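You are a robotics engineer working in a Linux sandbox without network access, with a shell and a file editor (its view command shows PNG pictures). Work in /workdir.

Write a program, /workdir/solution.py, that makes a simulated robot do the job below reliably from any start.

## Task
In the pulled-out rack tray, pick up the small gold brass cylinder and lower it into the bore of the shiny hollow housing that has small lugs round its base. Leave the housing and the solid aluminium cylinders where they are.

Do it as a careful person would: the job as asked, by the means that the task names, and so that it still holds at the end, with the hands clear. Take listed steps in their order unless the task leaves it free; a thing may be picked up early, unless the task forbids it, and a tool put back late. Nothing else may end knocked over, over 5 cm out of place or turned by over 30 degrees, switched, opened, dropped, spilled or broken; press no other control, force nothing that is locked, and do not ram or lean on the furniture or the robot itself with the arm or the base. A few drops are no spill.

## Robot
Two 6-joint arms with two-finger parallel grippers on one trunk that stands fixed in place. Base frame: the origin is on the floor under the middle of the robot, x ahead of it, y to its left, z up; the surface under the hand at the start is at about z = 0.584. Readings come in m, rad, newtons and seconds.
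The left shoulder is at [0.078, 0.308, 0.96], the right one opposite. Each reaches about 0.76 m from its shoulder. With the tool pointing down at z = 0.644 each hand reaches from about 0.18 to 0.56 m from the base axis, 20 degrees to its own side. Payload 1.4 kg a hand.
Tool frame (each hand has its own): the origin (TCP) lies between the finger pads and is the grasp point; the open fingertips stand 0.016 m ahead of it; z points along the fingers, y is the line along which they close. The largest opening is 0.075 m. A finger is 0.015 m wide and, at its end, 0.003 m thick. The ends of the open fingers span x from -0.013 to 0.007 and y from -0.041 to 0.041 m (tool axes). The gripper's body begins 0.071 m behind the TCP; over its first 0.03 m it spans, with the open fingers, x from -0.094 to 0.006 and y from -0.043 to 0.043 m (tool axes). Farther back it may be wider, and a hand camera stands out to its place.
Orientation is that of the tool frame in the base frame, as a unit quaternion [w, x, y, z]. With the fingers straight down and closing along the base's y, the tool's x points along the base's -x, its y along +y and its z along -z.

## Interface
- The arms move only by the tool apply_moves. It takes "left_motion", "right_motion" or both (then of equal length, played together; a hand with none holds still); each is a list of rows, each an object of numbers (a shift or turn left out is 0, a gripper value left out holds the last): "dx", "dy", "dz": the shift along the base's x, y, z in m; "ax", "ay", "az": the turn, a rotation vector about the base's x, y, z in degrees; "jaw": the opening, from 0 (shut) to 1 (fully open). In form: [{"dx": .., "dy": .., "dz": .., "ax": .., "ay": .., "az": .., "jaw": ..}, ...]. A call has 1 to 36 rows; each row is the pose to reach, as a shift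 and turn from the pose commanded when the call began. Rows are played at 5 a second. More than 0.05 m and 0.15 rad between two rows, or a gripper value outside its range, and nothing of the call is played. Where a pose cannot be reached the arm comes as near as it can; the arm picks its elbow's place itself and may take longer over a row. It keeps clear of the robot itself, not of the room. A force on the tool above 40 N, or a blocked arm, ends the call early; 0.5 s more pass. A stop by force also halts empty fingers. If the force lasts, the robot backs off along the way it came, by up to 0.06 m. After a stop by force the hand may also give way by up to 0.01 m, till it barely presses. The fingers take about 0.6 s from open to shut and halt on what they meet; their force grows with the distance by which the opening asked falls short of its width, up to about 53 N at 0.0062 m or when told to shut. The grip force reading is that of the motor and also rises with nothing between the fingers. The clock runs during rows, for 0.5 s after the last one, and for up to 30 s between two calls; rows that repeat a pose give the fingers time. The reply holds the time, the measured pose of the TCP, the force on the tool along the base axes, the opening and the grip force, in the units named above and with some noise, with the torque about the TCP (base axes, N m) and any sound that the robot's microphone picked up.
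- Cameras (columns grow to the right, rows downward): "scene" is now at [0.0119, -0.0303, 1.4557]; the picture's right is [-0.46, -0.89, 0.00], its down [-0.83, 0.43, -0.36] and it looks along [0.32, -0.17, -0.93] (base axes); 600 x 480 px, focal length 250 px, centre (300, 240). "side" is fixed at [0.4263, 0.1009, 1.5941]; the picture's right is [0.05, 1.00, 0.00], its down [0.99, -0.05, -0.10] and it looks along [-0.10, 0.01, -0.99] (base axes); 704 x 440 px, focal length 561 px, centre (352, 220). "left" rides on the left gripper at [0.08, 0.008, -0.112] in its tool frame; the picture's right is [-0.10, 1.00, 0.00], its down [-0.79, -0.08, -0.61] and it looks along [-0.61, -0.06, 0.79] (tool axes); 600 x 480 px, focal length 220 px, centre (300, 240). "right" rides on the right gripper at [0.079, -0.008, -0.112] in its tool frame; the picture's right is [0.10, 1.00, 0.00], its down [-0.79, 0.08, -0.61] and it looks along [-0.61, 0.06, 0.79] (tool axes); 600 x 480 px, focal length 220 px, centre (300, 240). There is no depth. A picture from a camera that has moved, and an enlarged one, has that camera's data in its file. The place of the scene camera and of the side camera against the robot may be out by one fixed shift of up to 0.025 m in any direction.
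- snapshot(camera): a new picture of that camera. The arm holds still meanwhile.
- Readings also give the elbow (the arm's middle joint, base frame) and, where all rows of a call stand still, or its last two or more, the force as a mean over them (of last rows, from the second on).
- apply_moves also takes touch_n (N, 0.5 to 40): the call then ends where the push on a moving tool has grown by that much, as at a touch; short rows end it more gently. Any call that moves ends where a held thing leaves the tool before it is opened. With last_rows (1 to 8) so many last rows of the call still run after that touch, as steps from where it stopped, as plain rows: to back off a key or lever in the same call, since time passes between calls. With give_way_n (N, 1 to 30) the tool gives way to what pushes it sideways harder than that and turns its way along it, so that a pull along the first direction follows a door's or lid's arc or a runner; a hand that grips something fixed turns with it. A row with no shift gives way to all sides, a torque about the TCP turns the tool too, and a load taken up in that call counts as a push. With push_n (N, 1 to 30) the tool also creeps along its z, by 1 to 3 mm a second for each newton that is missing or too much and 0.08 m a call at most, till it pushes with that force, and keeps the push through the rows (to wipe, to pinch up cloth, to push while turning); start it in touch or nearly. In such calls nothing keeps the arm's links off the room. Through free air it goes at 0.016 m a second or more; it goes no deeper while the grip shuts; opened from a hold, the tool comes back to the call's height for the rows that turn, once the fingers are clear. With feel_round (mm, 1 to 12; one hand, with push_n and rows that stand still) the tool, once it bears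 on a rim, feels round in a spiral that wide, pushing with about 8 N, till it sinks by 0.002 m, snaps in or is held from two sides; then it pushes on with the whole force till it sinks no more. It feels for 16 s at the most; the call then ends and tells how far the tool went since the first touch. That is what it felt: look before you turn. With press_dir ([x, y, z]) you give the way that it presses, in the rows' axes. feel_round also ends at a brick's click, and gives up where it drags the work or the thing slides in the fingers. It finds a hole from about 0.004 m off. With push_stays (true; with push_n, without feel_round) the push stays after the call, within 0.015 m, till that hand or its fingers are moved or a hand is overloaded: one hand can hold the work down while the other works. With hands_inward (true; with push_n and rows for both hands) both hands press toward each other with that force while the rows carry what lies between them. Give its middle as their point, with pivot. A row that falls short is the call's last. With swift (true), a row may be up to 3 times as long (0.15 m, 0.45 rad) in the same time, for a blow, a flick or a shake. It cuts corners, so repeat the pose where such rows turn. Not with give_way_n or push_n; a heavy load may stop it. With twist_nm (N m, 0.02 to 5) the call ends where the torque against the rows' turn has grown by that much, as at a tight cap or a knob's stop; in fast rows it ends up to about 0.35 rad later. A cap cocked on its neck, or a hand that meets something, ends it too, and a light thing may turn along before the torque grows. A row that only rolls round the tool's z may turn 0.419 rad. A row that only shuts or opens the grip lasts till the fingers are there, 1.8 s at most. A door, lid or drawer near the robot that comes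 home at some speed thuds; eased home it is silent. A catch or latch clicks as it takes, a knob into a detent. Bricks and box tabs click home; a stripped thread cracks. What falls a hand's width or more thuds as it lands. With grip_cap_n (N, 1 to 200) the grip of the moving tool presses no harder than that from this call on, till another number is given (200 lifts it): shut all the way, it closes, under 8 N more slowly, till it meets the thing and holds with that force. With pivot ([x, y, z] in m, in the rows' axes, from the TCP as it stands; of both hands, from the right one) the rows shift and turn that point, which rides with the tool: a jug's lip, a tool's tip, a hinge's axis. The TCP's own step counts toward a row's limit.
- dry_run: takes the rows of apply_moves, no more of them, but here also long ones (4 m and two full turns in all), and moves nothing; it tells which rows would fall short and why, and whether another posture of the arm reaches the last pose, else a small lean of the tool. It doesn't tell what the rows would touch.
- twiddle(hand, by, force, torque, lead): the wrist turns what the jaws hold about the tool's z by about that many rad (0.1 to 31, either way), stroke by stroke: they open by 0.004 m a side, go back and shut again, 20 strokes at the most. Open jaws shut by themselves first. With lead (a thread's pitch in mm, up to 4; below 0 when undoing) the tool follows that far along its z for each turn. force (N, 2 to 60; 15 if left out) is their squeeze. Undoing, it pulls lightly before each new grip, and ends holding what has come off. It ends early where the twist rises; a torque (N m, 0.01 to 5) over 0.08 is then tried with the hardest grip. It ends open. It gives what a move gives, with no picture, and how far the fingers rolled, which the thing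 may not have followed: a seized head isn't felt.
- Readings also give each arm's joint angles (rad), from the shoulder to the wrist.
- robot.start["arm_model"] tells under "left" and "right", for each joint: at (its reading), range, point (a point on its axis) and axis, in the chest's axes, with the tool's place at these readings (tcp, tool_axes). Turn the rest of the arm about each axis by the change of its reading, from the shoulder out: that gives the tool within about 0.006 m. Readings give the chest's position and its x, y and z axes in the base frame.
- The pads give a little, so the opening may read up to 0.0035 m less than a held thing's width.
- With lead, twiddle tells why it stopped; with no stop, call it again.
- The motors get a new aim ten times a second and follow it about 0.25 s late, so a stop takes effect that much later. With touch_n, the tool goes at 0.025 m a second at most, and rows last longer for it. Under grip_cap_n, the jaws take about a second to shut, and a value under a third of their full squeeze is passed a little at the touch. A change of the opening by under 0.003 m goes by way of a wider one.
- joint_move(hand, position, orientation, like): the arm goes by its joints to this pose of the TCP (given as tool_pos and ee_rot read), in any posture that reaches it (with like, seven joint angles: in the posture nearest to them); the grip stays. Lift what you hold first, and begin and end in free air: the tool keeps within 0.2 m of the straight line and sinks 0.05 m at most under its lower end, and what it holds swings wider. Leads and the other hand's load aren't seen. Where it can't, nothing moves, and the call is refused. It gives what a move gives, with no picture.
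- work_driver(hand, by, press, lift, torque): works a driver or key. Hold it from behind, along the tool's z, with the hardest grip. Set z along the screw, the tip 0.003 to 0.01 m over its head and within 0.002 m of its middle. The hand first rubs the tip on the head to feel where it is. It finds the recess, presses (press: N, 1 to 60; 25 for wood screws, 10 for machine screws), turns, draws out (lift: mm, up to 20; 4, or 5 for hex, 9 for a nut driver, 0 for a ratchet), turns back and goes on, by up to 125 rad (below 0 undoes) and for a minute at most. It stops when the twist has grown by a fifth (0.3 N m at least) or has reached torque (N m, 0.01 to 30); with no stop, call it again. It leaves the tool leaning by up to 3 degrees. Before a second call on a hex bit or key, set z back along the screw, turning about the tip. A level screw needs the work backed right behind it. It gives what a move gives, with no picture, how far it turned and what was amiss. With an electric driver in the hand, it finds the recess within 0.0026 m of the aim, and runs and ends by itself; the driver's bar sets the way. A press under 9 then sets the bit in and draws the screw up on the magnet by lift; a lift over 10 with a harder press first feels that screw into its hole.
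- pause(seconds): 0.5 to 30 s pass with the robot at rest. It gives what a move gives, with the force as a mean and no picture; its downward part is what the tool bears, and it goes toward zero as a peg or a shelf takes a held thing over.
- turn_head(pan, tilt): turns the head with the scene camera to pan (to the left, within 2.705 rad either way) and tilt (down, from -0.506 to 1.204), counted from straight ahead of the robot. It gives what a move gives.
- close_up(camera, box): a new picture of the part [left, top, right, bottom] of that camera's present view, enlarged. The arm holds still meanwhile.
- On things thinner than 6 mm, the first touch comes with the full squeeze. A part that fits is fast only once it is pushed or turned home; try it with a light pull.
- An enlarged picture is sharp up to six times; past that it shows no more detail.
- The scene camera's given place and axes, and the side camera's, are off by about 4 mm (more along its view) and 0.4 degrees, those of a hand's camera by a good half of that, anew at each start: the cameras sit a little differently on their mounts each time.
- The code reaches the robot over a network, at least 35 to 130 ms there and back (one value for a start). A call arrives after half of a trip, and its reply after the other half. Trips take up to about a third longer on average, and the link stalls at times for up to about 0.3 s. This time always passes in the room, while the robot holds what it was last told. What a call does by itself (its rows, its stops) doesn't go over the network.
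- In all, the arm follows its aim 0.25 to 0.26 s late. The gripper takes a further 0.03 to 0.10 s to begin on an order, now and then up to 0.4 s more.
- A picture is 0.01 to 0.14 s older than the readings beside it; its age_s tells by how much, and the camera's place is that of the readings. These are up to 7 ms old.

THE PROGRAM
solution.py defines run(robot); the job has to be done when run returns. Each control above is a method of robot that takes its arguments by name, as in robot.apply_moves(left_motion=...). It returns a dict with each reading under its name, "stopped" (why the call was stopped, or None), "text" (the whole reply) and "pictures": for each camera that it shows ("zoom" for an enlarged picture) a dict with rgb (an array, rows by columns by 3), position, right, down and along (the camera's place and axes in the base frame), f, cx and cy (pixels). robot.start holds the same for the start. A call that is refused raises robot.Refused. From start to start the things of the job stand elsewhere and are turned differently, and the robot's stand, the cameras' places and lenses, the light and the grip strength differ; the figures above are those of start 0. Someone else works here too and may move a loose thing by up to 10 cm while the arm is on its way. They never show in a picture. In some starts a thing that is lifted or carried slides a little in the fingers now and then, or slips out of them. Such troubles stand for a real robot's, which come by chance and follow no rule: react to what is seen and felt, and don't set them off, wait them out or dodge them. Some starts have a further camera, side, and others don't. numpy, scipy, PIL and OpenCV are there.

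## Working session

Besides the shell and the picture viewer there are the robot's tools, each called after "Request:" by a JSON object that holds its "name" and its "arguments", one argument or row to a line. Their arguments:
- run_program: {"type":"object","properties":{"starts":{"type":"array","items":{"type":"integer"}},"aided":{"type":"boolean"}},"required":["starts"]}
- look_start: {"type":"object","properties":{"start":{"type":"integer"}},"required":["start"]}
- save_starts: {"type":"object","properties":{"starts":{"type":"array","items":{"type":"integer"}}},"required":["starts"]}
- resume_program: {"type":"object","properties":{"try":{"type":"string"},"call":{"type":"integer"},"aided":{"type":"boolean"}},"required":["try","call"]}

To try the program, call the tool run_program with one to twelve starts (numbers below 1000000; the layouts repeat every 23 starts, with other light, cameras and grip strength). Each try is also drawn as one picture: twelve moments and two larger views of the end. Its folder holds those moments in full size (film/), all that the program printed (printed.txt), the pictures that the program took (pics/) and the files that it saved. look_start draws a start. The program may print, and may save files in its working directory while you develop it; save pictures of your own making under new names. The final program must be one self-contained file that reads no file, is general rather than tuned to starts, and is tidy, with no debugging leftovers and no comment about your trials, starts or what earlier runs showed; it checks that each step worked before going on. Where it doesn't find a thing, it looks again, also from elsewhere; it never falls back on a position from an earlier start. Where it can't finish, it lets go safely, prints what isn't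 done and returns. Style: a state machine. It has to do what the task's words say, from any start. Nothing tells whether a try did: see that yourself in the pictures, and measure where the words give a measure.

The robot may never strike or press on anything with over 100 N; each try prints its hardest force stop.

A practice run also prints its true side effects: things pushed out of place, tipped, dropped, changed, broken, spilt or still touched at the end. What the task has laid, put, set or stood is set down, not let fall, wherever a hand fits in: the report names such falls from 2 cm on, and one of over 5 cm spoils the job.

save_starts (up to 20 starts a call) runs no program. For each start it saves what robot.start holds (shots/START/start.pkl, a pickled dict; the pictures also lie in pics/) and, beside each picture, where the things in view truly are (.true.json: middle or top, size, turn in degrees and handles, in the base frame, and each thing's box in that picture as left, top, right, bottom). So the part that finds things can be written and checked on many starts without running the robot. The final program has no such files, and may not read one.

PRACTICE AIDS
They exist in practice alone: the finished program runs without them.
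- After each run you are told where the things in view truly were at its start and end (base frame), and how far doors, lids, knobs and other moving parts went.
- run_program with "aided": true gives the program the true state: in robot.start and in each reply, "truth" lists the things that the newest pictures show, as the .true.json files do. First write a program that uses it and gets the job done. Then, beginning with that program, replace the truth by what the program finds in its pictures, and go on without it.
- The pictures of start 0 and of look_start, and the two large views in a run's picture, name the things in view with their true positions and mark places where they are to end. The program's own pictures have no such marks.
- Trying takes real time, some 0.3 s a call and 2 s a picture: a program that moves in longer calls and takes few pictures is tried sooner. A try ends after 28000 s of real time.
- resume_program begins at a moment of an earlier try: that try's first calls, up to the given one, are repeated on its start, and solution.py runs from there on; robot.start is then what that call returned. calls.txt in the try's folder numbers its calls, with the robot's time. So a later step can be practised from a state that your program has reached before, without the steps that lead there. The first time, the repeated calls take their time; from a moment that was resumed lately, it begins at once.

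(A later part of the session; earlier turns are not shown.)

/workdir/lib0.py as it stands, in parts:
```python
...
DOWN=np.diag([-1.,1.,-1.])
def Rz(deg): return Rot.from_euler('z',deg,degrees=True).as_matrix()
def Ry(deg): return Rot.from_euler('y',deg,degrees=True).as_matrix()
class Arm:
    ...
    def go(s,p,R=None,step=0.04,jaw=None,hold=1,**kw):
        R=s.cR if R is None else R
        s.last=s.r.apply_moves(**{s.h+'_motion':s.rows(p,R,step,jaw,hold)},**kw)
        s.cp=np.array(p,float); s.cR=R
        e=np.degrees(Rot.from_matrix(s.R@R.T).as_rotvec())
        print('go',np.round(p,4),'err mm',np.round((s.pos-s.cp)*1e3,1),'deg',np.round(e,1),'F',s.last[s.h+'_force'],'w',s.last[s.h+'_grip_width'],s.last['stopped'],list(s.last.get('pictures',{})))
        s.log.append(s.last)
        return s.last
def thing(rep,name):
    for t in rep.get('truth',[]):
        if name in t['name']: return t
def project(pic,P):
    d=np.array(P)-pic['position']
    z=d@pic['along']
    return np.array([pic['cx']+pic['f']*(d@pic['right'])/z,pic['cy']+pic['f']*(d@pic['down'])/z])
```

```bash
cd /workdir; cat > exp1.py <<'EOF'
def run(robot):
    H=np.array(thing(robot.start,'housing')['centre']); B=np.array(thing(robot.start,'brass')['centre'])
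    a=Arm(robot)
    H[2]=0.64
    for off in ([-0.0,0,0.16],[0.08,0,0.10],[0.06,0,0.04],[0,0,0.06]):
        r=a.go(H+off,DOWN)
        r=robot.snapshot(camera='right'); a.log.append(r)
        pic=r['pictures']['right']
        u,v=project(pic,H); s=0.085*pic['f']/np.linalg.norm(H-pic['position'])
        z=robot.close_up(camera='right',box=[int(max(0,u-s)),int(max(0,v-s)),int(u+s),int(v+s)])
        a.log.append(z)
    for z in (r,z):
        print({k:(v if k!='pictures' else {c:{x:(y if x!='rgb' else y.shape) for x,y in p.items()} for c,p in v.items()}) for k,v in z.items() if k!='truth'})
    pickle.dump(a.log,open('log.pkl','wb'))
EOF
cat lib0.py exp1.py > solution.py
```

```text
(no output)
```

Request:
{"name": "run_program", "arguments": {
  "starts": [0],
  "aided": true
}}

```text
start 0: the program ran to its end; ended at 7 s after 12 calls; force stops 0; side effects: none; picture: runs/003_start0/film.png
truly, at the start (base frame, m): 40 x 55 mm brass billet middle [0.553, -0.042, 0.611], turned 65.0 degrees; machined housing middle [0.376, -0.139, 0.612], turned 155.0 degrees; plywood offcut middle [0.409, -0.618, 0.977], turned 180.0 degrees; 89 x 160 mm aluminium billet middle [0.504, -0.59, 0.841], turned -160.0 degrees
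truly, at the end (base frame, m): 40 x 55 mm brass billet middle [0.553, -0.042, 0.611], turned 65.0 degrees; machined housing middle [0.376, -0.139, 0.612], turned 155.0 degrees; upper middle rack drawer middle [0.7, -0.256, 0.576], slid to 0.527 (shut 0.0, open 0.527); 120 x 57 mm aluminium disc middle [0.733, -0.054, 0.612], turned -175.0 degrees
truly, parts that move: upper middle rack drawer slides from 0 (shut) to 527 (open) mm: 527 at the start, 527 to 527 on the way, 527 at the end
go [ 0.376 -0.139  0.8  ] err mm [-1.  -3.   3.5] deg [0.2 0.2 0.2] F [-6.6, -3.2, 2.1] w 0.0752 None []
go [ 0.456 -0.139  0.74 ] err mm [-1.9  2.4  3.7] deg [ 0.3  0.  -0.1] F [-5.2, -1.8, 1.8] w 0.0752 None []
go [ 0.436 -0.139  0.68 ] err mm [5.4 0.5 4.4] deg [ 0.3 -0.3  0. ] F [0.4, -0.7, 1.1] w 0.0752 None []
go [ 0.376 -0.139  0.7  ] err mm [-0.2  0.4 -3.9] deg [0.1 0.6 0.2] F [2.8, 1.1, -1.4] w 0.0752 None []
{'stopped': None, 'text': 'taken', 'taken': '', 'pictures': {'right': {'position': array([ 0.2977, -0.1466,  0.8091]), 'right': array([-0.1007,  0.9949,  0.0028]), 'down': array([0.7926, 0.0785, 0.6047]), 'along': array([ 0.6013,  0.0631, -0.7966]), 'f': 220.3, 'cx': 300.0, 'cy': 240.0, 'age_s': 0.016, 'rgb': (480, 600, 3)}}}
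{'stopped': None, 'text': '2.39 times; it has an f, cx and cy of its own', '2.39 times; it has an f, cx and cy of its own': '', 'pictures': {'zoom': {'position': array([ 0.2977, -0.1466,  0.8091]), 'right': array([-0.1007,  0.9949,  0.0028]), 'down': array([0.7927, 0.0785, 0.6046]), 'along': array([ 0.6012,  0.0631, -0.7966]), 'f': 526.1, 'cx': 303.6, 'cy': 355.8, 'age_s': 0.029, 'rgb': (480, 600, 3)}}}
```

```bash
cd /workdir; ls -R runs/003_start0; cat runs/003_start0/calls.txt | cut -c1-200; cat > mont.py <<'EOF'
import sys
from PIL import Image, ImageDraw
def mont(files,out,cols=3,scale=1.0):
    ims=[Image.open(f).convert('RGB') for f in files]
    w=max(i.size[0] for i in ims); h=max(i.size[1] for i in ims)
    rows=(len(ims)+cols-1)//cols
    S=Image.new('RGB',(w*cols,h*rows))
    for i,(im,f) in enumerate(zip(ims,files)):
        ImageDraw.Draw(im).text((5,5),f[-32:],fill=(255,255,0)); S.paste(im,((i%cols)*w,(i//cols)*h))
    if scale!=1: S=S.resize((int(S.size[0]*scale),int(S.size[1]*scale)),Image.LANCZOS)
    S.save(out)
if __name__=='__main__': mont(sys.argv[4:],sys.argv[1],int(sys.argv[2]),float(sys.argv[3]))
EOF
python3 mont.py v/m.png 2 1 runs/003_start0/pics/*zoom*.png
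```

```text
runs/003_start0:
calls.txt
film
film.png
log.pkl
pics
printed.txt
solution.py

runs/003_start0/film:
00_0s.png
01_0s.png
02_0s.png
03_5s.png
04_5s.png
05_5s.png
06_5s.png
07_5s.png
08_5s.png
09_7s.png
10_7s.png
11_7s.png

runs/003_start0/pics:
000_left.json
000_left.png
000_right.json
000_right.png
000_scene.json
000_scene.png
000_side.json
000_side.png
002_right.json
002_right.png
003_zoom.json
003_zoom.png
005_right.json
005_right.png
006_zoom.json
006_zoom.png
008_right.json
008_right.png
010_zoom.json
010_zoom.png
012_right.json
012_right.png
013_zoom.json
013_zoom.png
1 1.9 s apply_moves
2 2.0 s snapshot
3 2.1 s close_up
4 3.5 s apply_moves
5 3.6 s snapshot
6 3.7 s close_up
7 5.0 s apply_moves
8 5.1 s snapshot
9 5.2 s close_up
10 6.4 s apply_moves
11 6.6 s snapshot
12 6.7 s close_up
```

View /workdir/v/m.png

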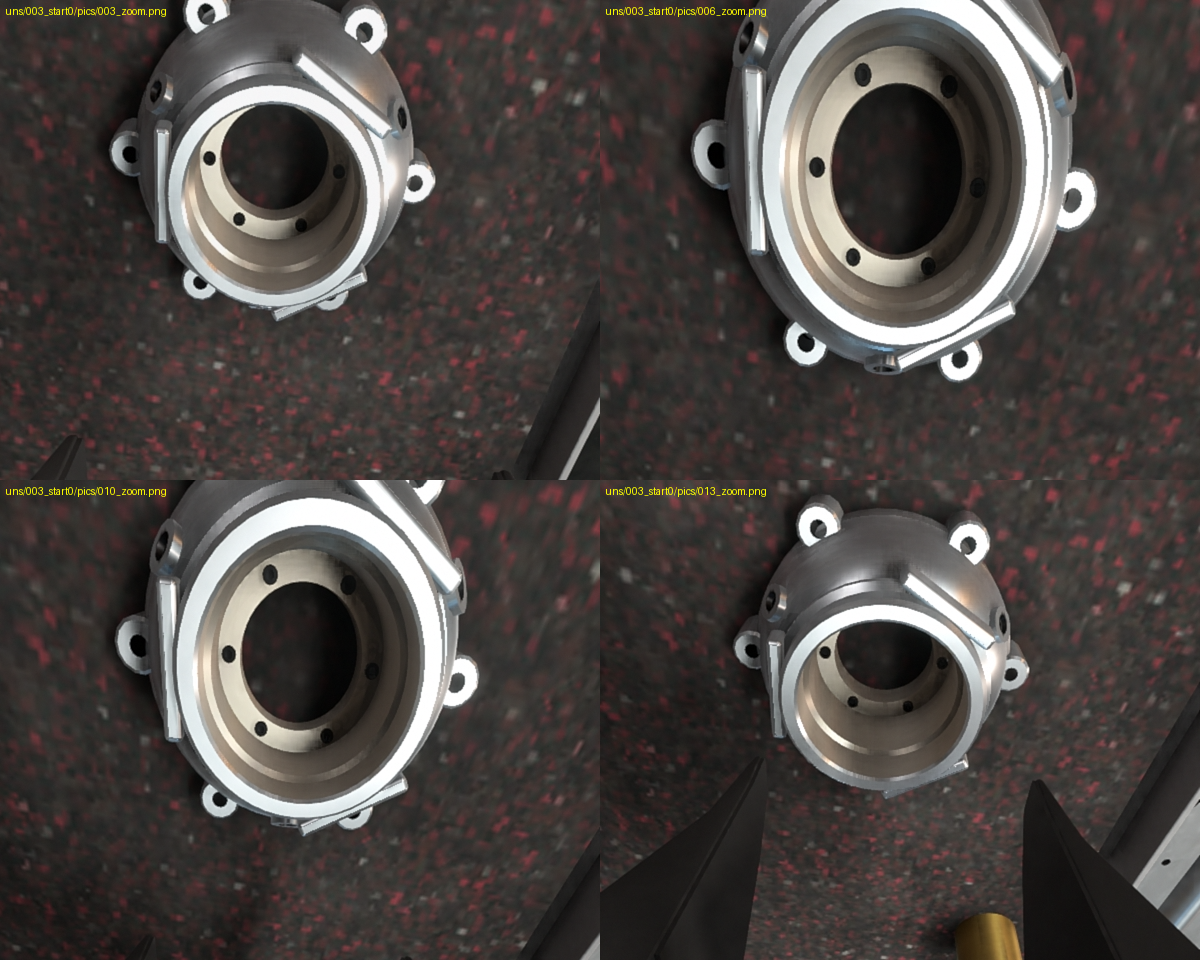

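View /workdir/runs/003_start0/film.png

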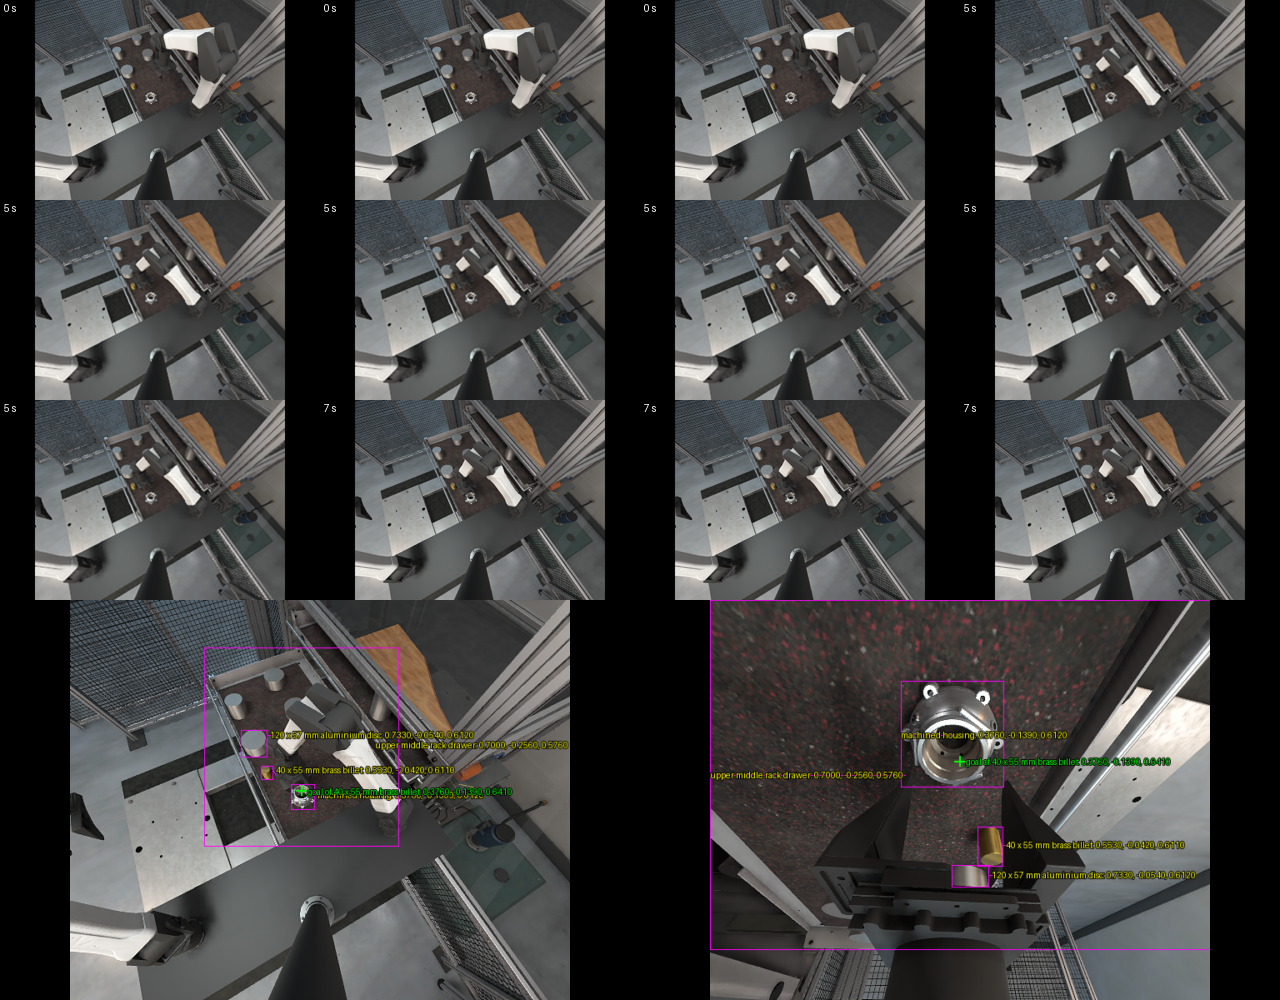

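```bash
cd /workdir; cat > rect.py <<'EOF'
import numpy as np, cv2, pickle
def rectify(pic,c,z,half=0.07,res=0.0002):
    n=int(2*half/res)
    g=(np.arange(n)-n/2+0.5)*res
    # picture: right = +y, down = +x
    X,Y=np.meshgrid(c[0]+g,c[1]+g,indexing='ij')
    d=np.stack([X,Y,np.full_like(X,z)],-1)-pic['position']
    w=d@pic['along']
    u=pic['cx']+pic['f']*(d@pic['right'])/w-0.5; v=pic['cy']+pic['f']*(d@pic['down'])/w-0.5
    return cv2.remap(pic['rgb'],u.astype('f4'),v.astype('f4'),cv2.INTER_LINEAR)
EOF
python3 -c "
from rect import *
L=pickle.load(open('runs/003_start0/log.pkl','rb'))
P=[r['pictures']['zoom'] for r in L if 'zoom' in r['pictures']]
ims=[]
for p in P:
    im=rectify(p,[0.376,-0.139],0.64).copy()
    for k in range(0,700,50):
        im[k,:]=(im[k,:]*0.6+np.array([0,100,0])).astype('u1'); im[:,k]=(im[:,k]*0.6+np.array([0,100,0])).astype('u1')
    ims.append(im); print(p['position'])
cv2.imwrite('v/m.png',np.vstack([np.hstack(ims[:2]),np.hstack(ims[2:])])[...,::-1])
"
```

```text
[ 0.2966 -0.15    0.9163]
[ 0.3746 -0.1444  0.856 ]
[ 0.3615 -0.1468  0.7963]
[ 0.2977 -0.1466  0.8091]
```

View /workdir/v/m.png

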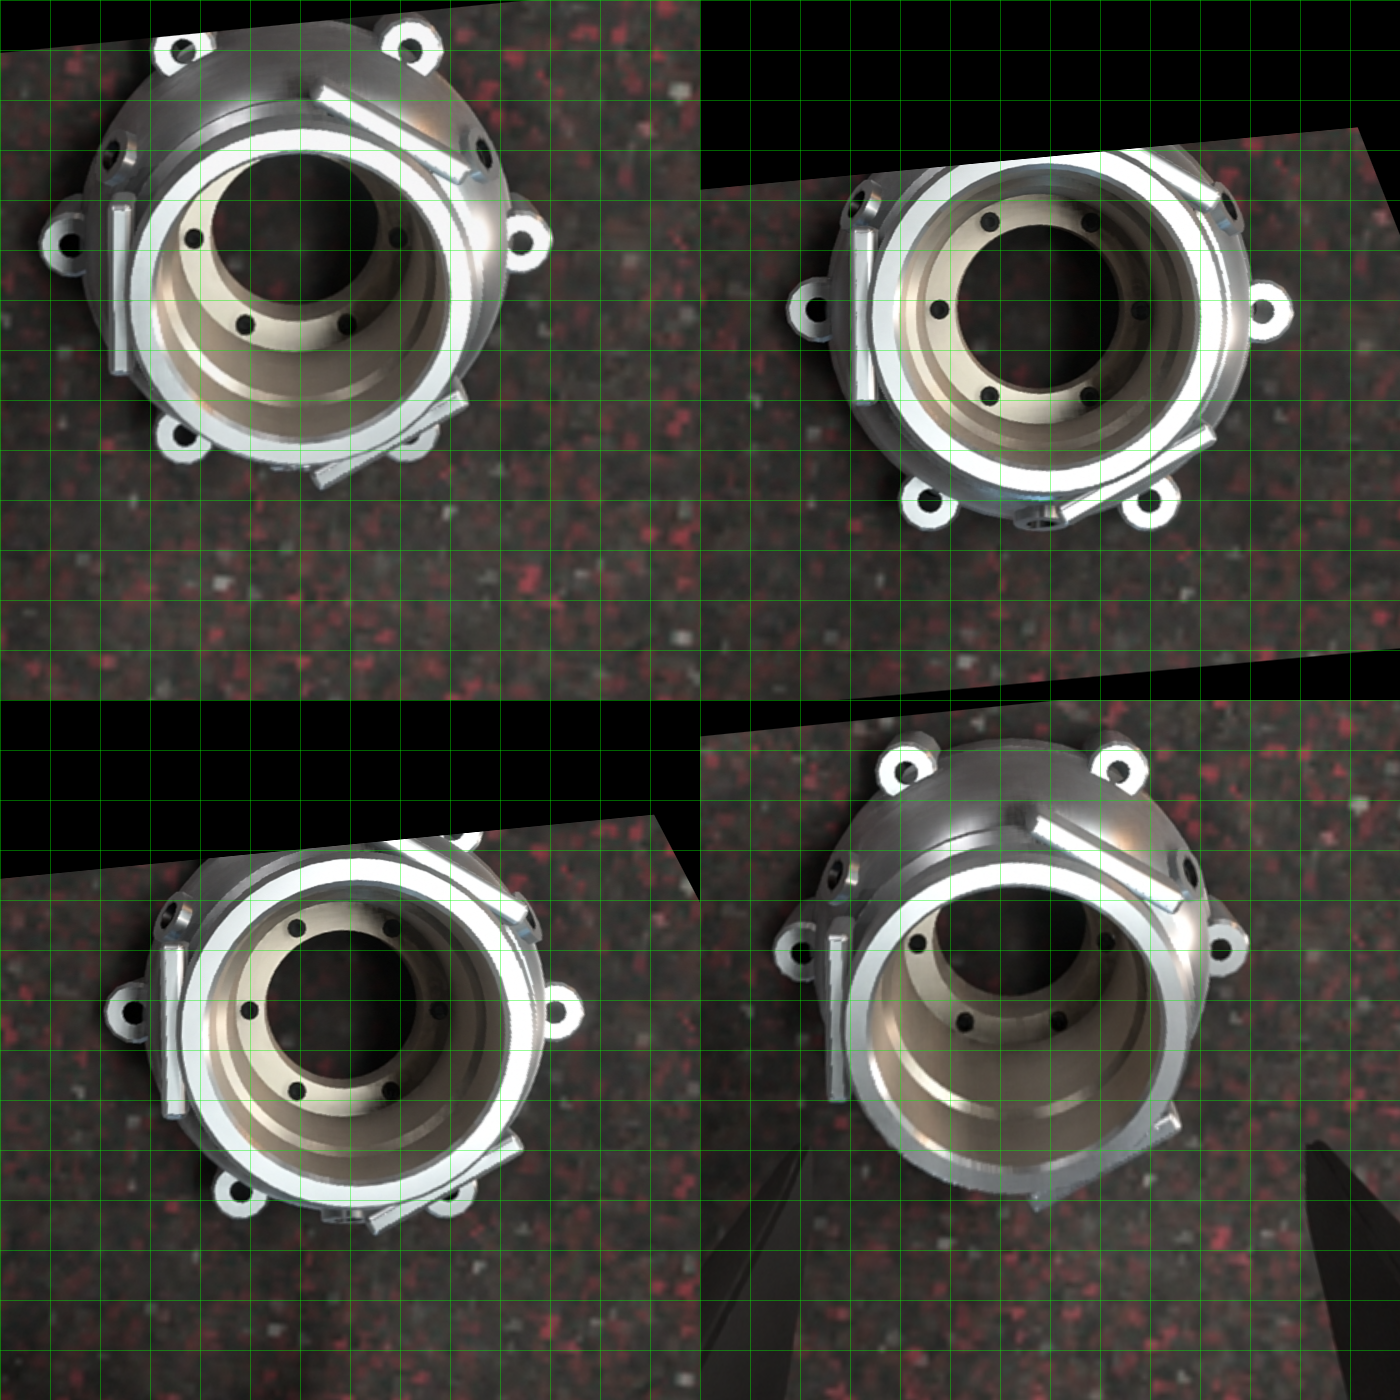

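```bash
cd /workdir; cat >> lib0.py <<'EOF'
def zoom(robot,cam,pic,P,rad):
    u,v=project(pic,P); s=rad*pic['f']/((np.array(P)-pic['position'])@pic['along'])
    h,w=pic['rgb'].shape[:2]; sx=s*w/h
    sx=min(sx,w/2); s=min(s,h/2)
    u=np.clip(u,sx,w-sx); v=np.clip(v,s,h-s)
    return robot.close_up(camera=cam,box=[int(u-sx),int(v-s),int(u+sx),int(v+s)])
def pose(heading,lean): return Rz(heading)@Ry(-lean)@DOWN
EOF
cat > exp2.py <<'EOF'
def run(robot):
    a=Arm(robot)
    side=robot.start['pictures']['side']
    P=np.array([0.50,0.0,1.08])
    a.go([0.40,-0.15,1.0],pose(20,40))
    a.go(P,pose(30,90),jaw=0.54)
    a.log.append(zoom(robot,'side',side,P-0.07*a.cR[:,2],0.11))
    R=pose(30,90)
    a.go(P,R@Rz(90))
    a.log.append(zoom(robot,'side',side,P-0.07*a.cR[:,2],0.11))
    a.log.append(zoom(robot,'side',side,P-0.02*a.cR[:,2],0.04))
    a.go(P,R,jaw=1)
    a.log.append(zoom(robot,'side',side,P-0.07*a.cR[:,2],0.11))
    a.go(P,R,jaw=0.54)
    a.log.append(zoom(robot,'side',side,P-0.02*a.cR[:,2],0.04))
    print(robot.dry_run(right_motion=[dict(dx=0.3,dz=-0.4)]))
    pickle.dump(a.log,open('log.pkl','wb'))
EOF
cat lib0.py exp2.py > solution.py
```

```text
(no output)
```

Request:
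{"name": "run_program", "arguments": {
  "starts": [0],
  "aided": true
}}

```text
start 0: the program ran to its end; ended at 14 s after 11 calls; force stops 0; side effects: none; picture: runs/004_start0/film.png
truly, at the start (base frame, m): 40 x 55 mm brass billet middle [0.553, -0.042, 0.611], turned 65.0 degrees; machined housing middle [0.376, -0.139, 0.612], turned 155.0 degrees; plywood offcut middle [0.409, -0.618, 0.977], turned 180.0 degrees; 89 x 160 mm aluminium billet middle [0.504, -0.59, 0.841], turned -160.0 degrees
truly, at the end (base frame, m): 40 x 55 mm brass billet middle [0.553, -0.042, 0.611], turned 65.0 degrees; machined housing middle [0.376, -0.139, 0.612], turned 155.0 degrees
go [ 0.4  -0.15  1.  ] err mm [ 1.5 -0.3 -0.9] deg [ 0.2  0.9 -0.1] F [2.3, 1.2, 2.5] w 0.0752 None []
go [0.5  0.   1.08] err mm [-1.1 -3.2 -4.3] deg [-0.4  0.8 -0.3] F [-2.6, -1.7, -0.3] w 0.0411 None []
go [0.5  0.   1.08] err mm [-0.1  1.   4.3] deg [-0.4 -0.5  0. ] F [-0.1, 0.0, 1.4] w 0.0411 None []
go [0.5  0.   1.08] err mm [ 0.5 -0.8 -6.7] deg [-0.1  0.8 -0.1] F [0.5, -0.4, -1.0] w 0.0751 None []
go [0.5  0.   1.08] err mm [ 0.5 -0.6 -6.6] deg [-0.1  0.8 -0.2] F [-1.0, -0.5, -1.1] w 0.0411 None []
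{'stopped': None, 'text': 'right hand would fall short: row 1 (row 1: the arm is stretched; short by 0.089 m and 0.0 rad; no clear posture reaches the last pose from here)', 'right hand would fall short': 'row 1 (row 1: the arm is stretched; short by 0.089 m and 0.0 rad; no clear posture reaches the last pose from here)', 'truth': [{'name': '40 x 55 mm brass billet', 'centre': [0.553, -0.042, 0.611], 'size': [0.04, 0.04, 0.055], 'yaw': 65.0, 'tilt': 0, 'foot_top_z': [0.584, 0.639]}, {'name': 'machined housing', 'centre': [0.376, -0.139, 0.612], 'size': [0.117, 0.103, 0.056], 'yaw': 155.0, 'tilt': 0, 'foot_top_z': [0.584, 0.64]}], 'pictures': {}}
```

```bash
cd /workdir; python3 mont.py v/m.png 2 1 runs/004_start0/pics/*zoom*.png
```

```text
(no output)
```

View /workdir/v/m.png

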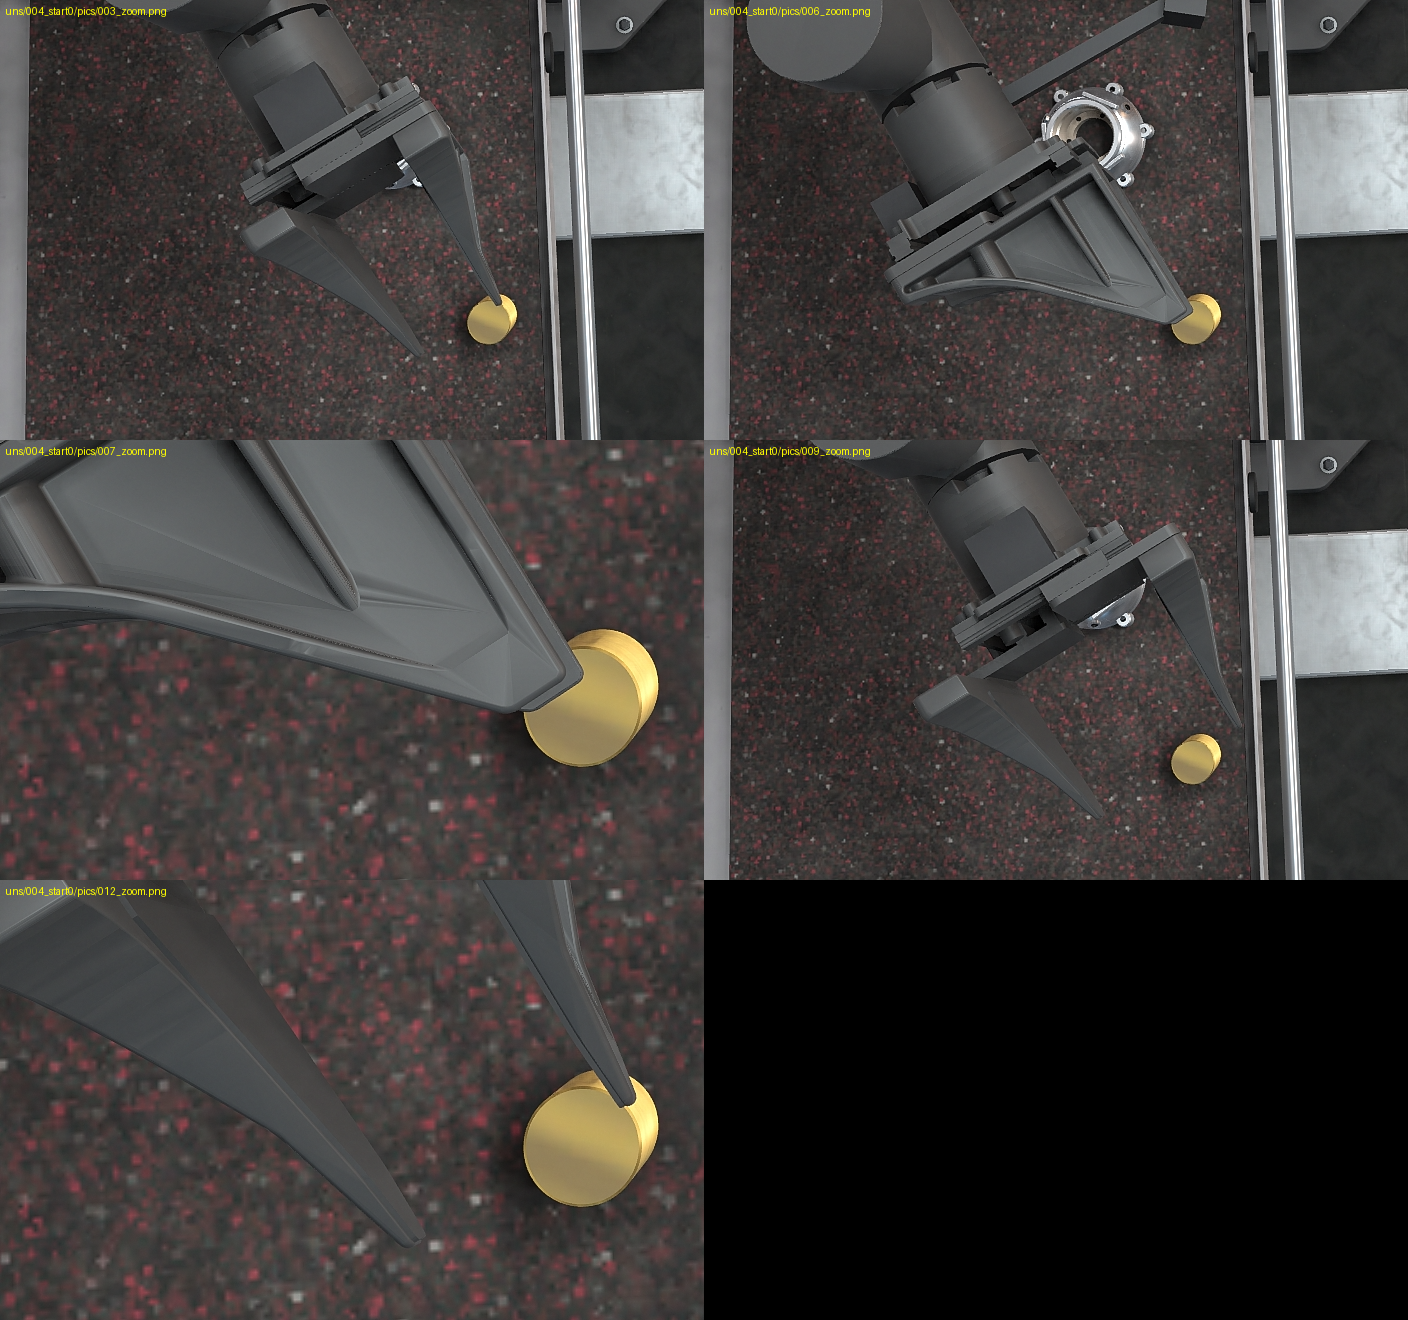

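```bash
cd /workdir; cat > exp3.py <<'EOF'
def run(robot):
    a=Arm(robot); l=Arm(robot,'left')
    H=np.array(thing(robot.start,'housing')['centre']); B=np.array(thing(robot.start,'brass')['centre'])
    l.go([0.30,0.33,0.98],DOWN)
    def hd(P): return math.degrees(math.atan2(P[1]+0.3,P[0]-0.06))
    def look(P,rad):
        r=robot.snapshot(camera='right'); a.log.append(r)
        z=zoom(robot,'right',r['pictures']['right'],P,rad); a.log.append(z)
        print('   truth',thing(r,'brass'),thing(r,'housing'))
    def settle(p,R,**kw):
        a.go(p,R,**kw)
        a.go(a.cp+(p-a.pos),R)
    L=22
    G=np.array([B[0],B[1],0.637])
    R=pose(hd(B),L)
    a.go(G+[0,0,0.14],R); look(B,0.07)
    settle(G+[0,0,0.05],R); look(B,0.06)
    settle(G,R,step=0.02); look(B,0.06)
    a.go(a.cp,R,jaw=0,hold=5); look(B,0.06)
    print(a.last['text'])
    a.go(a.cp+[0,0,0.11],R,step=0.02); look(a.pos-[0,0,0.025],0.06)
    R=pose(hd(H),L)
    T=np.array([H[0],H[1],0.64])
    a.go(T+[0,0,0.11],R,step=0.03); look(T,0.08)
    settle(T+[0,0,0.07],R); look(T,0.07)
    a.go(a.cp-[0,0,0.03],R,step=0.005,touch_n=8); look(T,0.07)
    a.go(a.cp-[0,0,0.045],R,step=0.005,touch_n=8); look(T,0.07)
    print(a.last['text'])
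    a.cp=a.pos
    a.go(a.cp,R,jaw=0.62,hold=4); look(T,0.07)
    a.go(a.cp+[0,0,0.06],R,step=0.01); look(T,0.07)
    a.go(a.cp+[0,0,0.08],pose(hd(H),0),jaw=1); look(T,0.07)
    pickle.dump(a.log,open('log.pkl','wb'))
EOF
cat lib0.py exp3.py > solution.py
```

```text
(no output)
```

Request:
{"name": "run_program", "arguments": {
  "starts": [1],
  "aided": true
}}

```text
start 1: the program ran to its end; ended at 26 s after 40 calls; force stops 0; side effects: none; picture: runs/005_start1/film.png
truly, at the start (base frame, m): 40 x 55 mm brass billet middle [0.427, -0.151, 0.611], turned -98.0 degrees; machined housing middle [0.232, -0.109, 0.612], turned 75.0 degrees; plywood offcut middle [0.409, -0.618, 0.977], turned -180.0 degrees; 89 x 160 mm aluminium billet middle [0.504, -0.59, 0.841], turned -160.0 degrees
truly, at the end (base frame, m): 40 x 55 mm brass billet middle [0.256, -0.13, 0.667], turned -77.0 degrees; machined housing middle [0.232, -0.109, 0.612], turned 75.0 degrees; 120 x 57 mm aluminium disc middle [0.643, -0.054, 0.612], turned -175.0 degrees
truly, parts that move: upper middle rack drawer slides from 0 (shut) to 527 (open) mm: 527 at the start, 527 to 527 on the way, 527 at the end
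, 'centre': [0.257, -0.131, 0.668], 'size': [0.04, 0.04, 0.055], 'yaw': -77.0, 'tilt': 2, 'foot_top_z': [0.64, 0.696]} {'name': 'machined housing', 'centre': [0.232, -0.109, 0.612], 'size': [0.117, 0.103, 0.056], 'yaw': 75.0, 'tilt': 0, 'foot_top_z': [0.584, 0.64]}
t: 22.3
left_tool_pos: [0.3002, 0.332, 0.9789]
left_ee_rot: [0.002, -0.002, 1.0, 0.003]
left_force: [0.2, -0.1, -0.4]
left_moment: [0.0, 0.01, -0.01]
left_grip_width: 0.075
left_grip_force: 0.1
left_joint angles: [-0.11, 0.049, 0.0, 1.78, 1.309, 1.576, -0.105]
left_elbow: [0.0944, 0.3036, 1.225]
right_tool_pos: [0.257, -0.1248, 0.6935]
right_ee_rot: [0.16, -0.365, 0.915, 0.059]
right_force: [1.4, 0.3, 0.5]
right_moment: [0.02, -0.01, 0.04]
right_grip_width: 0.0397
right_grip_force: 57.1
right_joint angles: [0.73, 0.586, 0.0, 2.56, -0.347, 1.569, -0.028]
right_elbow: [0.1821, -0.1898, 1.1772]
right joints allow a turn about the tool's z of: [0.0, -1.222]
chest position: [-0.0001, -0.0001, 0.9599]
chest axes: [[1.0, 0.0, 0.0], [0.0, 1.0, 0.0], [0.0, 0.0, 1.0]]
head pan, tilt: [-0.438, 1.201]
stopped in row 2 (right hand): the force on the tool changed by as much as was asked; the commanded pose now lies on the row's line, as far along as the tool got
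go [ 0.257  -0.1248  0.6935] err mm [-0.1  0.1  0. ] deg [-2.1  1.4 -4.6] F [-1.1, -0.7, -0.3] w 0.0467 None []
   truth {'name': '40 x 55 mm brass billet', 'centre': [0.256, -0.13, 0.667], 'size': [0.04, 0.04, 0.055], 'yaw': -77.0, 'tilt': 0, 'foot_top_z': [0.64, 0.695]} {'name': 'machined housing', 'centre': [0.232, -0.109, 0.612], 'size': [0.117, 0.103, 0.056], 'yaw': 75.0, 'tilt': 0, 'foot_top_z': [0.584, 0.64]}
go [ 0.257  -0.1248  0.7535] err mm [ -0.4   0.1 -59.9] deg [-2.1  1.4 -4.6] F [0.6, -1.2, -1.6] w 0.0467 None []
   truth {'name': '40 x 55 mm brass billet', 'centre': [0.256, -0.13, 0.667], 'size': [0.04, 0.04, 0.055], 'yaw': -77.0, 'tilt': 0, 'foot_top_z': [0.64, 0.695]} {'name': 'machined housing', 'centre': [0.232, -0.109, 0.612], 'size': [0.117, 0.103, 0.056], 'yaw': 75.0, 'tilt': 0, 'foot_top_z': [0.584, 0.64]}
go [ 0.257  -0.1248  0.8335] err mm [  -0.3   -0.2 -140. ] deg [ 13.5 -13.9  -4.5] F [-0.5, -0.5, -1.8] w 0.0751 None []
   truth {'name': '40 x 55 mm brass billet', 'centre': [0.256, -0.13, 0.667], 'size': [0.04, 0.04, 0.055], 'yaw': -77.0, 'tilt': 0, 'foot_top_z': [0.64, 0.695]} {'name': 'machined housing', 'centre': [0.232, -0.109, 0.612], 'size': [0.117, 0.103, 0.056], 'yaw': 75.0, 'tilt': 0, 'foot_top_z': [0.584, 0.64]}
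```

```bash
cd /workdir; grep -v -e '^left' -e '^chest' runs/005_start1/printed.txt | sed -e "s/'size': \[[^]]*\], //g" -e "s/'name': //g" | cut -c1-230 | head -60;  python3 mont.py v/m.png 4 0.75 runs/005_start1/pics/*zoom*.png; python3 -c "
import pickle
L=pickle.load(open('runs/005_start1/log.pkl','rb'))
for r in L:
    if 't' in r: print(r['t'], r['right_joint angles'], r['text'].split('head pan')[1][22:])
"
```

```text
go [0.3  0.33 0.98] err mm [-0.5  2.1 -1.7] deg [ 0.3 -0.1  0.2] F [-3.0, -0.2, -1.2] w 0.075 None []
go [ 0.427 -0.151  0.777] err mm [-3.9 -1.3  1.1] deg [ 0.2  0.2 -0.2] F [-3.9, -2.2, 0.5] w 0.0749 None []
   truth {'40 x 55 mm brass billet', 'centre': [0.427, -0.151, 0.611], 'yaw': -98.0, 'tilt': 0, 'foot_top_z': [0.584, 0.639]} {'machined housing', 'centre': [0.232, -0.109, 0.612], 'yaw': 75.0, 'tilt': 0, 'foot_top_z': [0.584, 0.6
go [ 0.427 -0.151  0.687] err mm [0.7 1.2 4.2] deg [ 0.4 -0.4 -0.2] F [-1.2, -0.3, 3.0] w 0.0749 None []
go [ 0.4263 -0.1522  0.6828] err mm [1.4 1.3 3.8] deg [ 0.4 -0.4 -0.2] F [-0.2, 0.4, 2.7] w 0.0749 None []
   truth {'40 x 55 mm brass billet', 'centre': [0.427, -0.151, 0.611], 'yaw': -98.0, 'tilt': 0, 'foot_top_z': [0.584, 0.639]} {'machined housing', 'centre': [0.232, -0.109, 0.612], 'yaw': 75.0, 'tilt': 0, 'foot_top_z': [0.584, 0.6
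go [ 0.427 -0.151  0.637] err mm [-0.9  0.3  2.7] deg [ 0.2 -0.  -0.2] F [-2.3, -1.1, 2.6] w 0.0749 None []
go [ 0.4279 -0.1513  0.6343] err mm [-2.   0.3  2. ] deg [ 0.1  0.1 -0.2] F [-2.4, -1.0, 2.1] w 0.0749 None []
   truth {'40 x 55 mm brass billet', 'centre': [0.427, -0.151, 0.611], 'yaw': -98.0, 'tilt': 0, 'foot_top_z': [0.584, 0.639]} {'machined housing', 'centre': [0.232, -0.109, 0.612], 'yaw': 75.0, 'tilt': 0, 'foot_top_z': [0.584, 0.6
go [ 0.4279 -0.1513  0.6343] err mm [-2.1  2.4  2.4] deg [0.4 0.4 0.1] F [-2.3, 0.4, 3.8] w 0.04 None []
   truth {'40 x 55 mm brass billet', 'centre': [0.427, -0.152, 0.612], 'yaw': -98.0, 'tilt': 1, 'foot_top_z': [0.584, 0.64]} {'machined housing', 'centre': [0.232, -0.109, 0.612], 'yaw': 75.0, 'tilt': 0, 'foot_top_z': [0.584, 0.64
t: 12.8
right_tool_pos: [0.4258, -0.1489, 0.6367]
right_ee_rot: [0.185, -0.188, 0.964, 0.041]
right_force: [-2.3, 0.4, 3.8]
right_mean force: [-2.59, -0.74, 3.12]
right_moment: [-0.03, -0.04, -0.04]
right_grip_width: 0.04
right_grip_force: 58.4
right_joint angles: [0.387, 0.99, 0.0, 1.958, -0.188, 1.562, 0.003]
right_elbow: [0.2842, -0.2083, 1.104]
right joints allow a turn about the tool's z of: [2.094, -2.094]
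head pan, tilt: [-0.438, 1.201]
go [ 0.4279 -0.1513  0.7443] err mm [-13.8  -4.7 -17. ] deg [-1.3  3.3  0.1] F [2.0, 1.1, -8.6] w 0.0397 None []
   truth {'40 x 55 mm brass billet', 'centre': [0.413, -0.159, 0.701], 'yaw': -98.0, 'tilt': 4, 'foot_top_z': [0.672, 0.73]} {'machined housing', 'centre': [0.232, -0.109, 0.612], 'yaw': 75.0, 'tilt': 0, 'foot_top_z': [0.584, 0.64
go [ 0.232 -0.109  0.75 ] err mm [ 33.9 -12.7  -6.4] deg [-1.6  0.6 -4.2] F [5.6, 1.6, -7.0] w 0.0397 None []
   truth {'40 x 55 mm brass billet', 'centre': [0.266, -0.128, 0.718], 'yaw': -76.0, 'tilt': 2, 'foot_top_z': [0.689, 0.746]} {'machined housing', 'centre': [0.232, -0.109, 0.612], 'yaw': 75.0, 'tilt': 0, 'foot_top_z': [0.584, 0.6
go [ 0.232 -0.109  0.71 ] err mm [ 30.5 -14.7  -4.9] deg [-1.8  0.9 -4.5] F [0.4, -0.7, -3.9] w 0.0397 None []
go [ 0.2015 -0.0943  0.7149] err mm [ 60.3 -26.8  -9.7] deg [-1.6  0.7 -4.3] F [2.9, -0.5, -4.5] w 0.0397 None []
   truth {'40 x 55 mm brass billet', 'centre': [0.262, -0.128, 0.68], 'yaw': -76.0, 'tilt': 2, 'foot_top_z': [0.651, 0.708]} {'machined housing', 'centre': [0.232, -0.109, 0.612], 'yaw': 75.0, 'tilt': 0, 'foot_top_z': [0.584, 0.64
go [ 0.2015 -0.0943  0.6849] err mm [ 55.4 -30.2   8.7] deg [-2.   1.3 -4.6] F [1.0, -0.8, 0.0] w 0.0397 stopped in row 5 (right hand): the force on the tool changed by as much as was asked; the commanded pose now lies on the row'
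   truth {'40 x 55 mm brass billet', 'centre': [0.257, -0.131, 0.668], 'yaw': -77.0, 'tilt': 2, 'foot_top_z': [0.64, 0.696]} {'machined housing', 'centre': [0.232, -0.109, 0.612], 'yaw': 75.0, 'tilt': 0, 'foot_top_z': [0.584, 0.64
go [ 0.2015 -0.0943  0.6399] err mm [ 55.5 -30.5  53.6] deg [-2.   1.3 -4.6] F [1.4, 0.3, 0.5] w 0.0397 stopped in row 2 (right hand): the force on the tool changed by as much as was asked; the commanded pose now lies on the row's
   truth {'40 x 55 mm brass billet', 'centre': [0.257, -0.131, 0.668], 'yaw': -77.0, 'tilt': 2, 'foot_top_z': [0.64, 0.696]} {'machined housing', 'centre': [0.232, -0.109, 0.612], 'yaw': 75.0, 'tilt': 0, 'foot_top_z': [0.584, 0.64
t: 22.3
right_tool_pos: [0.257, -0.1248, 0.6935]
right_ee_rot: [0.16, -0.365, 0.915, 0.059]
right_force: [1.4, 0.3, 0.5]
right_moment: [0.02, -0.01, 0.04]
right_grip_width: 0.0397
right_grip_force: 57.1
right_joint angles: [0.73, 0.586, 0.0, 2.56, -0.347, 1.569, -0.028]
right_elbow: [0.1821, -0.1898, 1.1772]
right joints allow a turn about the tool's z of: [0.0, -1.222]
head pan, tilt: [-0.438, 1.201]
stopped in row 2 (right hand): the force on the tool changed by as much as was asked; the commanded pose now lies on the row's line, as far along as the tool got
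go [ 0.257  -0.1248  0.6935] err mm [-0.1  0.1  0. ] deg [-2.1  1.4 -4.6] F [-1.1, -0.7, -0.3] w 0.0467 None []
   truth {'40 x 55 mm brass billet', 'centre': [0.256, -0.13, 0.667], 'yaw': -77.0, 'tilt': 0, 'foot_top_z': [0.64, 0.695]} {'machined housing', 'centre': [0.232, -0.109, 0.612], 'yaw': 75.0, 'tilt': 0, 'foot_top_z': [0.584, 0.64]
go [ 0.257  -0.1248  0.7535] err mm [ -0.4   0.1 -59.9] deg [-2.1  1.4 -4.6] F [0.6, -1.2, -1.6] w 0.0467 None []
   truth {'40 x 55 mm brass billet', 'centre': [0.256, -0.13, 0.667], 'yaw': -77.0, 'tilt': 0, 'foot_top_z': [0.64, 0.695]} {'machined housing', 'centre': [0.232, -0.109, 0.612], 'yaw': 75.0, 'tilt': 0, 'foot_top_z': [0.584, 0.64]
go [ 0.257  -0.1248  0.8335] err mm [  -0.3   -0.2 -140. ] deg [ 13.5 -13.9  -4.5] F [-0.5, -0.5, -1.8] w 0.0751 None []
   truth {'40 x 55 mm brass billet', 'centre': [0.256, -0.13, 0.667], 'yaw': -77.0, 'tilt': 0, 'foot_top_z': [0.64, 0.695]} {'machined housing', 'centre': [0.232, -0.109, 0.612], 'yaw': 75.0, 'tilt': 0, 'foot_top_z': [0.584, 0.64]
4.8 [0.384, 0.541, 0.0, 2.004, 0.216, 1.569, 0.005] ]
6.4 [0.386, 0.806, 0.0, 2.009, -0.066, 1.569, 0.005] ]
7.4 [0.384, 0.82, 0.0, 2.011, -0.08, 1.569, 0.003] ]
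9.2 [0.386, 0.977, 0.0, 1.967, -0.188, 1.569, 0.005] ]
10.2 [0.386, 0.99, 0.0, 1.962, -0.194, 1.569, 0.005] ]
12.8 [0.387, 0.99, 0.0, 1.958, -0.188, 1.562, 0.003] ]
15.0 [0.386, 0.688, 0.0, 2.005, 0.127, 1.571, -0.002] ]
17.0 [0.717, 0.356, 0.0, 2.541, -0.112, 1.566, -0.047] ]
18.4 [0.719, 0.532, 0.0, 2.553, -0.295, 1.566, -0.044] ]
19.2 [0.73, 0.532, 0.0, 2.555, -0.304, 1.569, -0.035] ]
21.0 [0.731, 0.586, 0.0, 2.56, -0.347, 1.569, -0.028] ]
stopped in row 5 (right hand): the force on the tool changed by as much as was asked; the commanded pose now lies on the row's line, as far along as the tool got
22.3 [0.73, 0.586, 0.0, 2.56, -0.347, 1.569, -0.028] ]
stopped in row 2 (right hand): the force on the tool changed by as much as was asked; the commanded pose now lies on the row's line, as far along as the tool got
24.1 [0.731, 0.586, 0.0, 2.56, -0.347, 1.569, -0.028] ]
25.3 [0.731, 0.586, 0.0, 2.56, -0.346, 1.569, -0.028] ]
26.3 [0.73, 0.586, 0.0, 2.56, -0.344, 1.569, -0.028] ]
```

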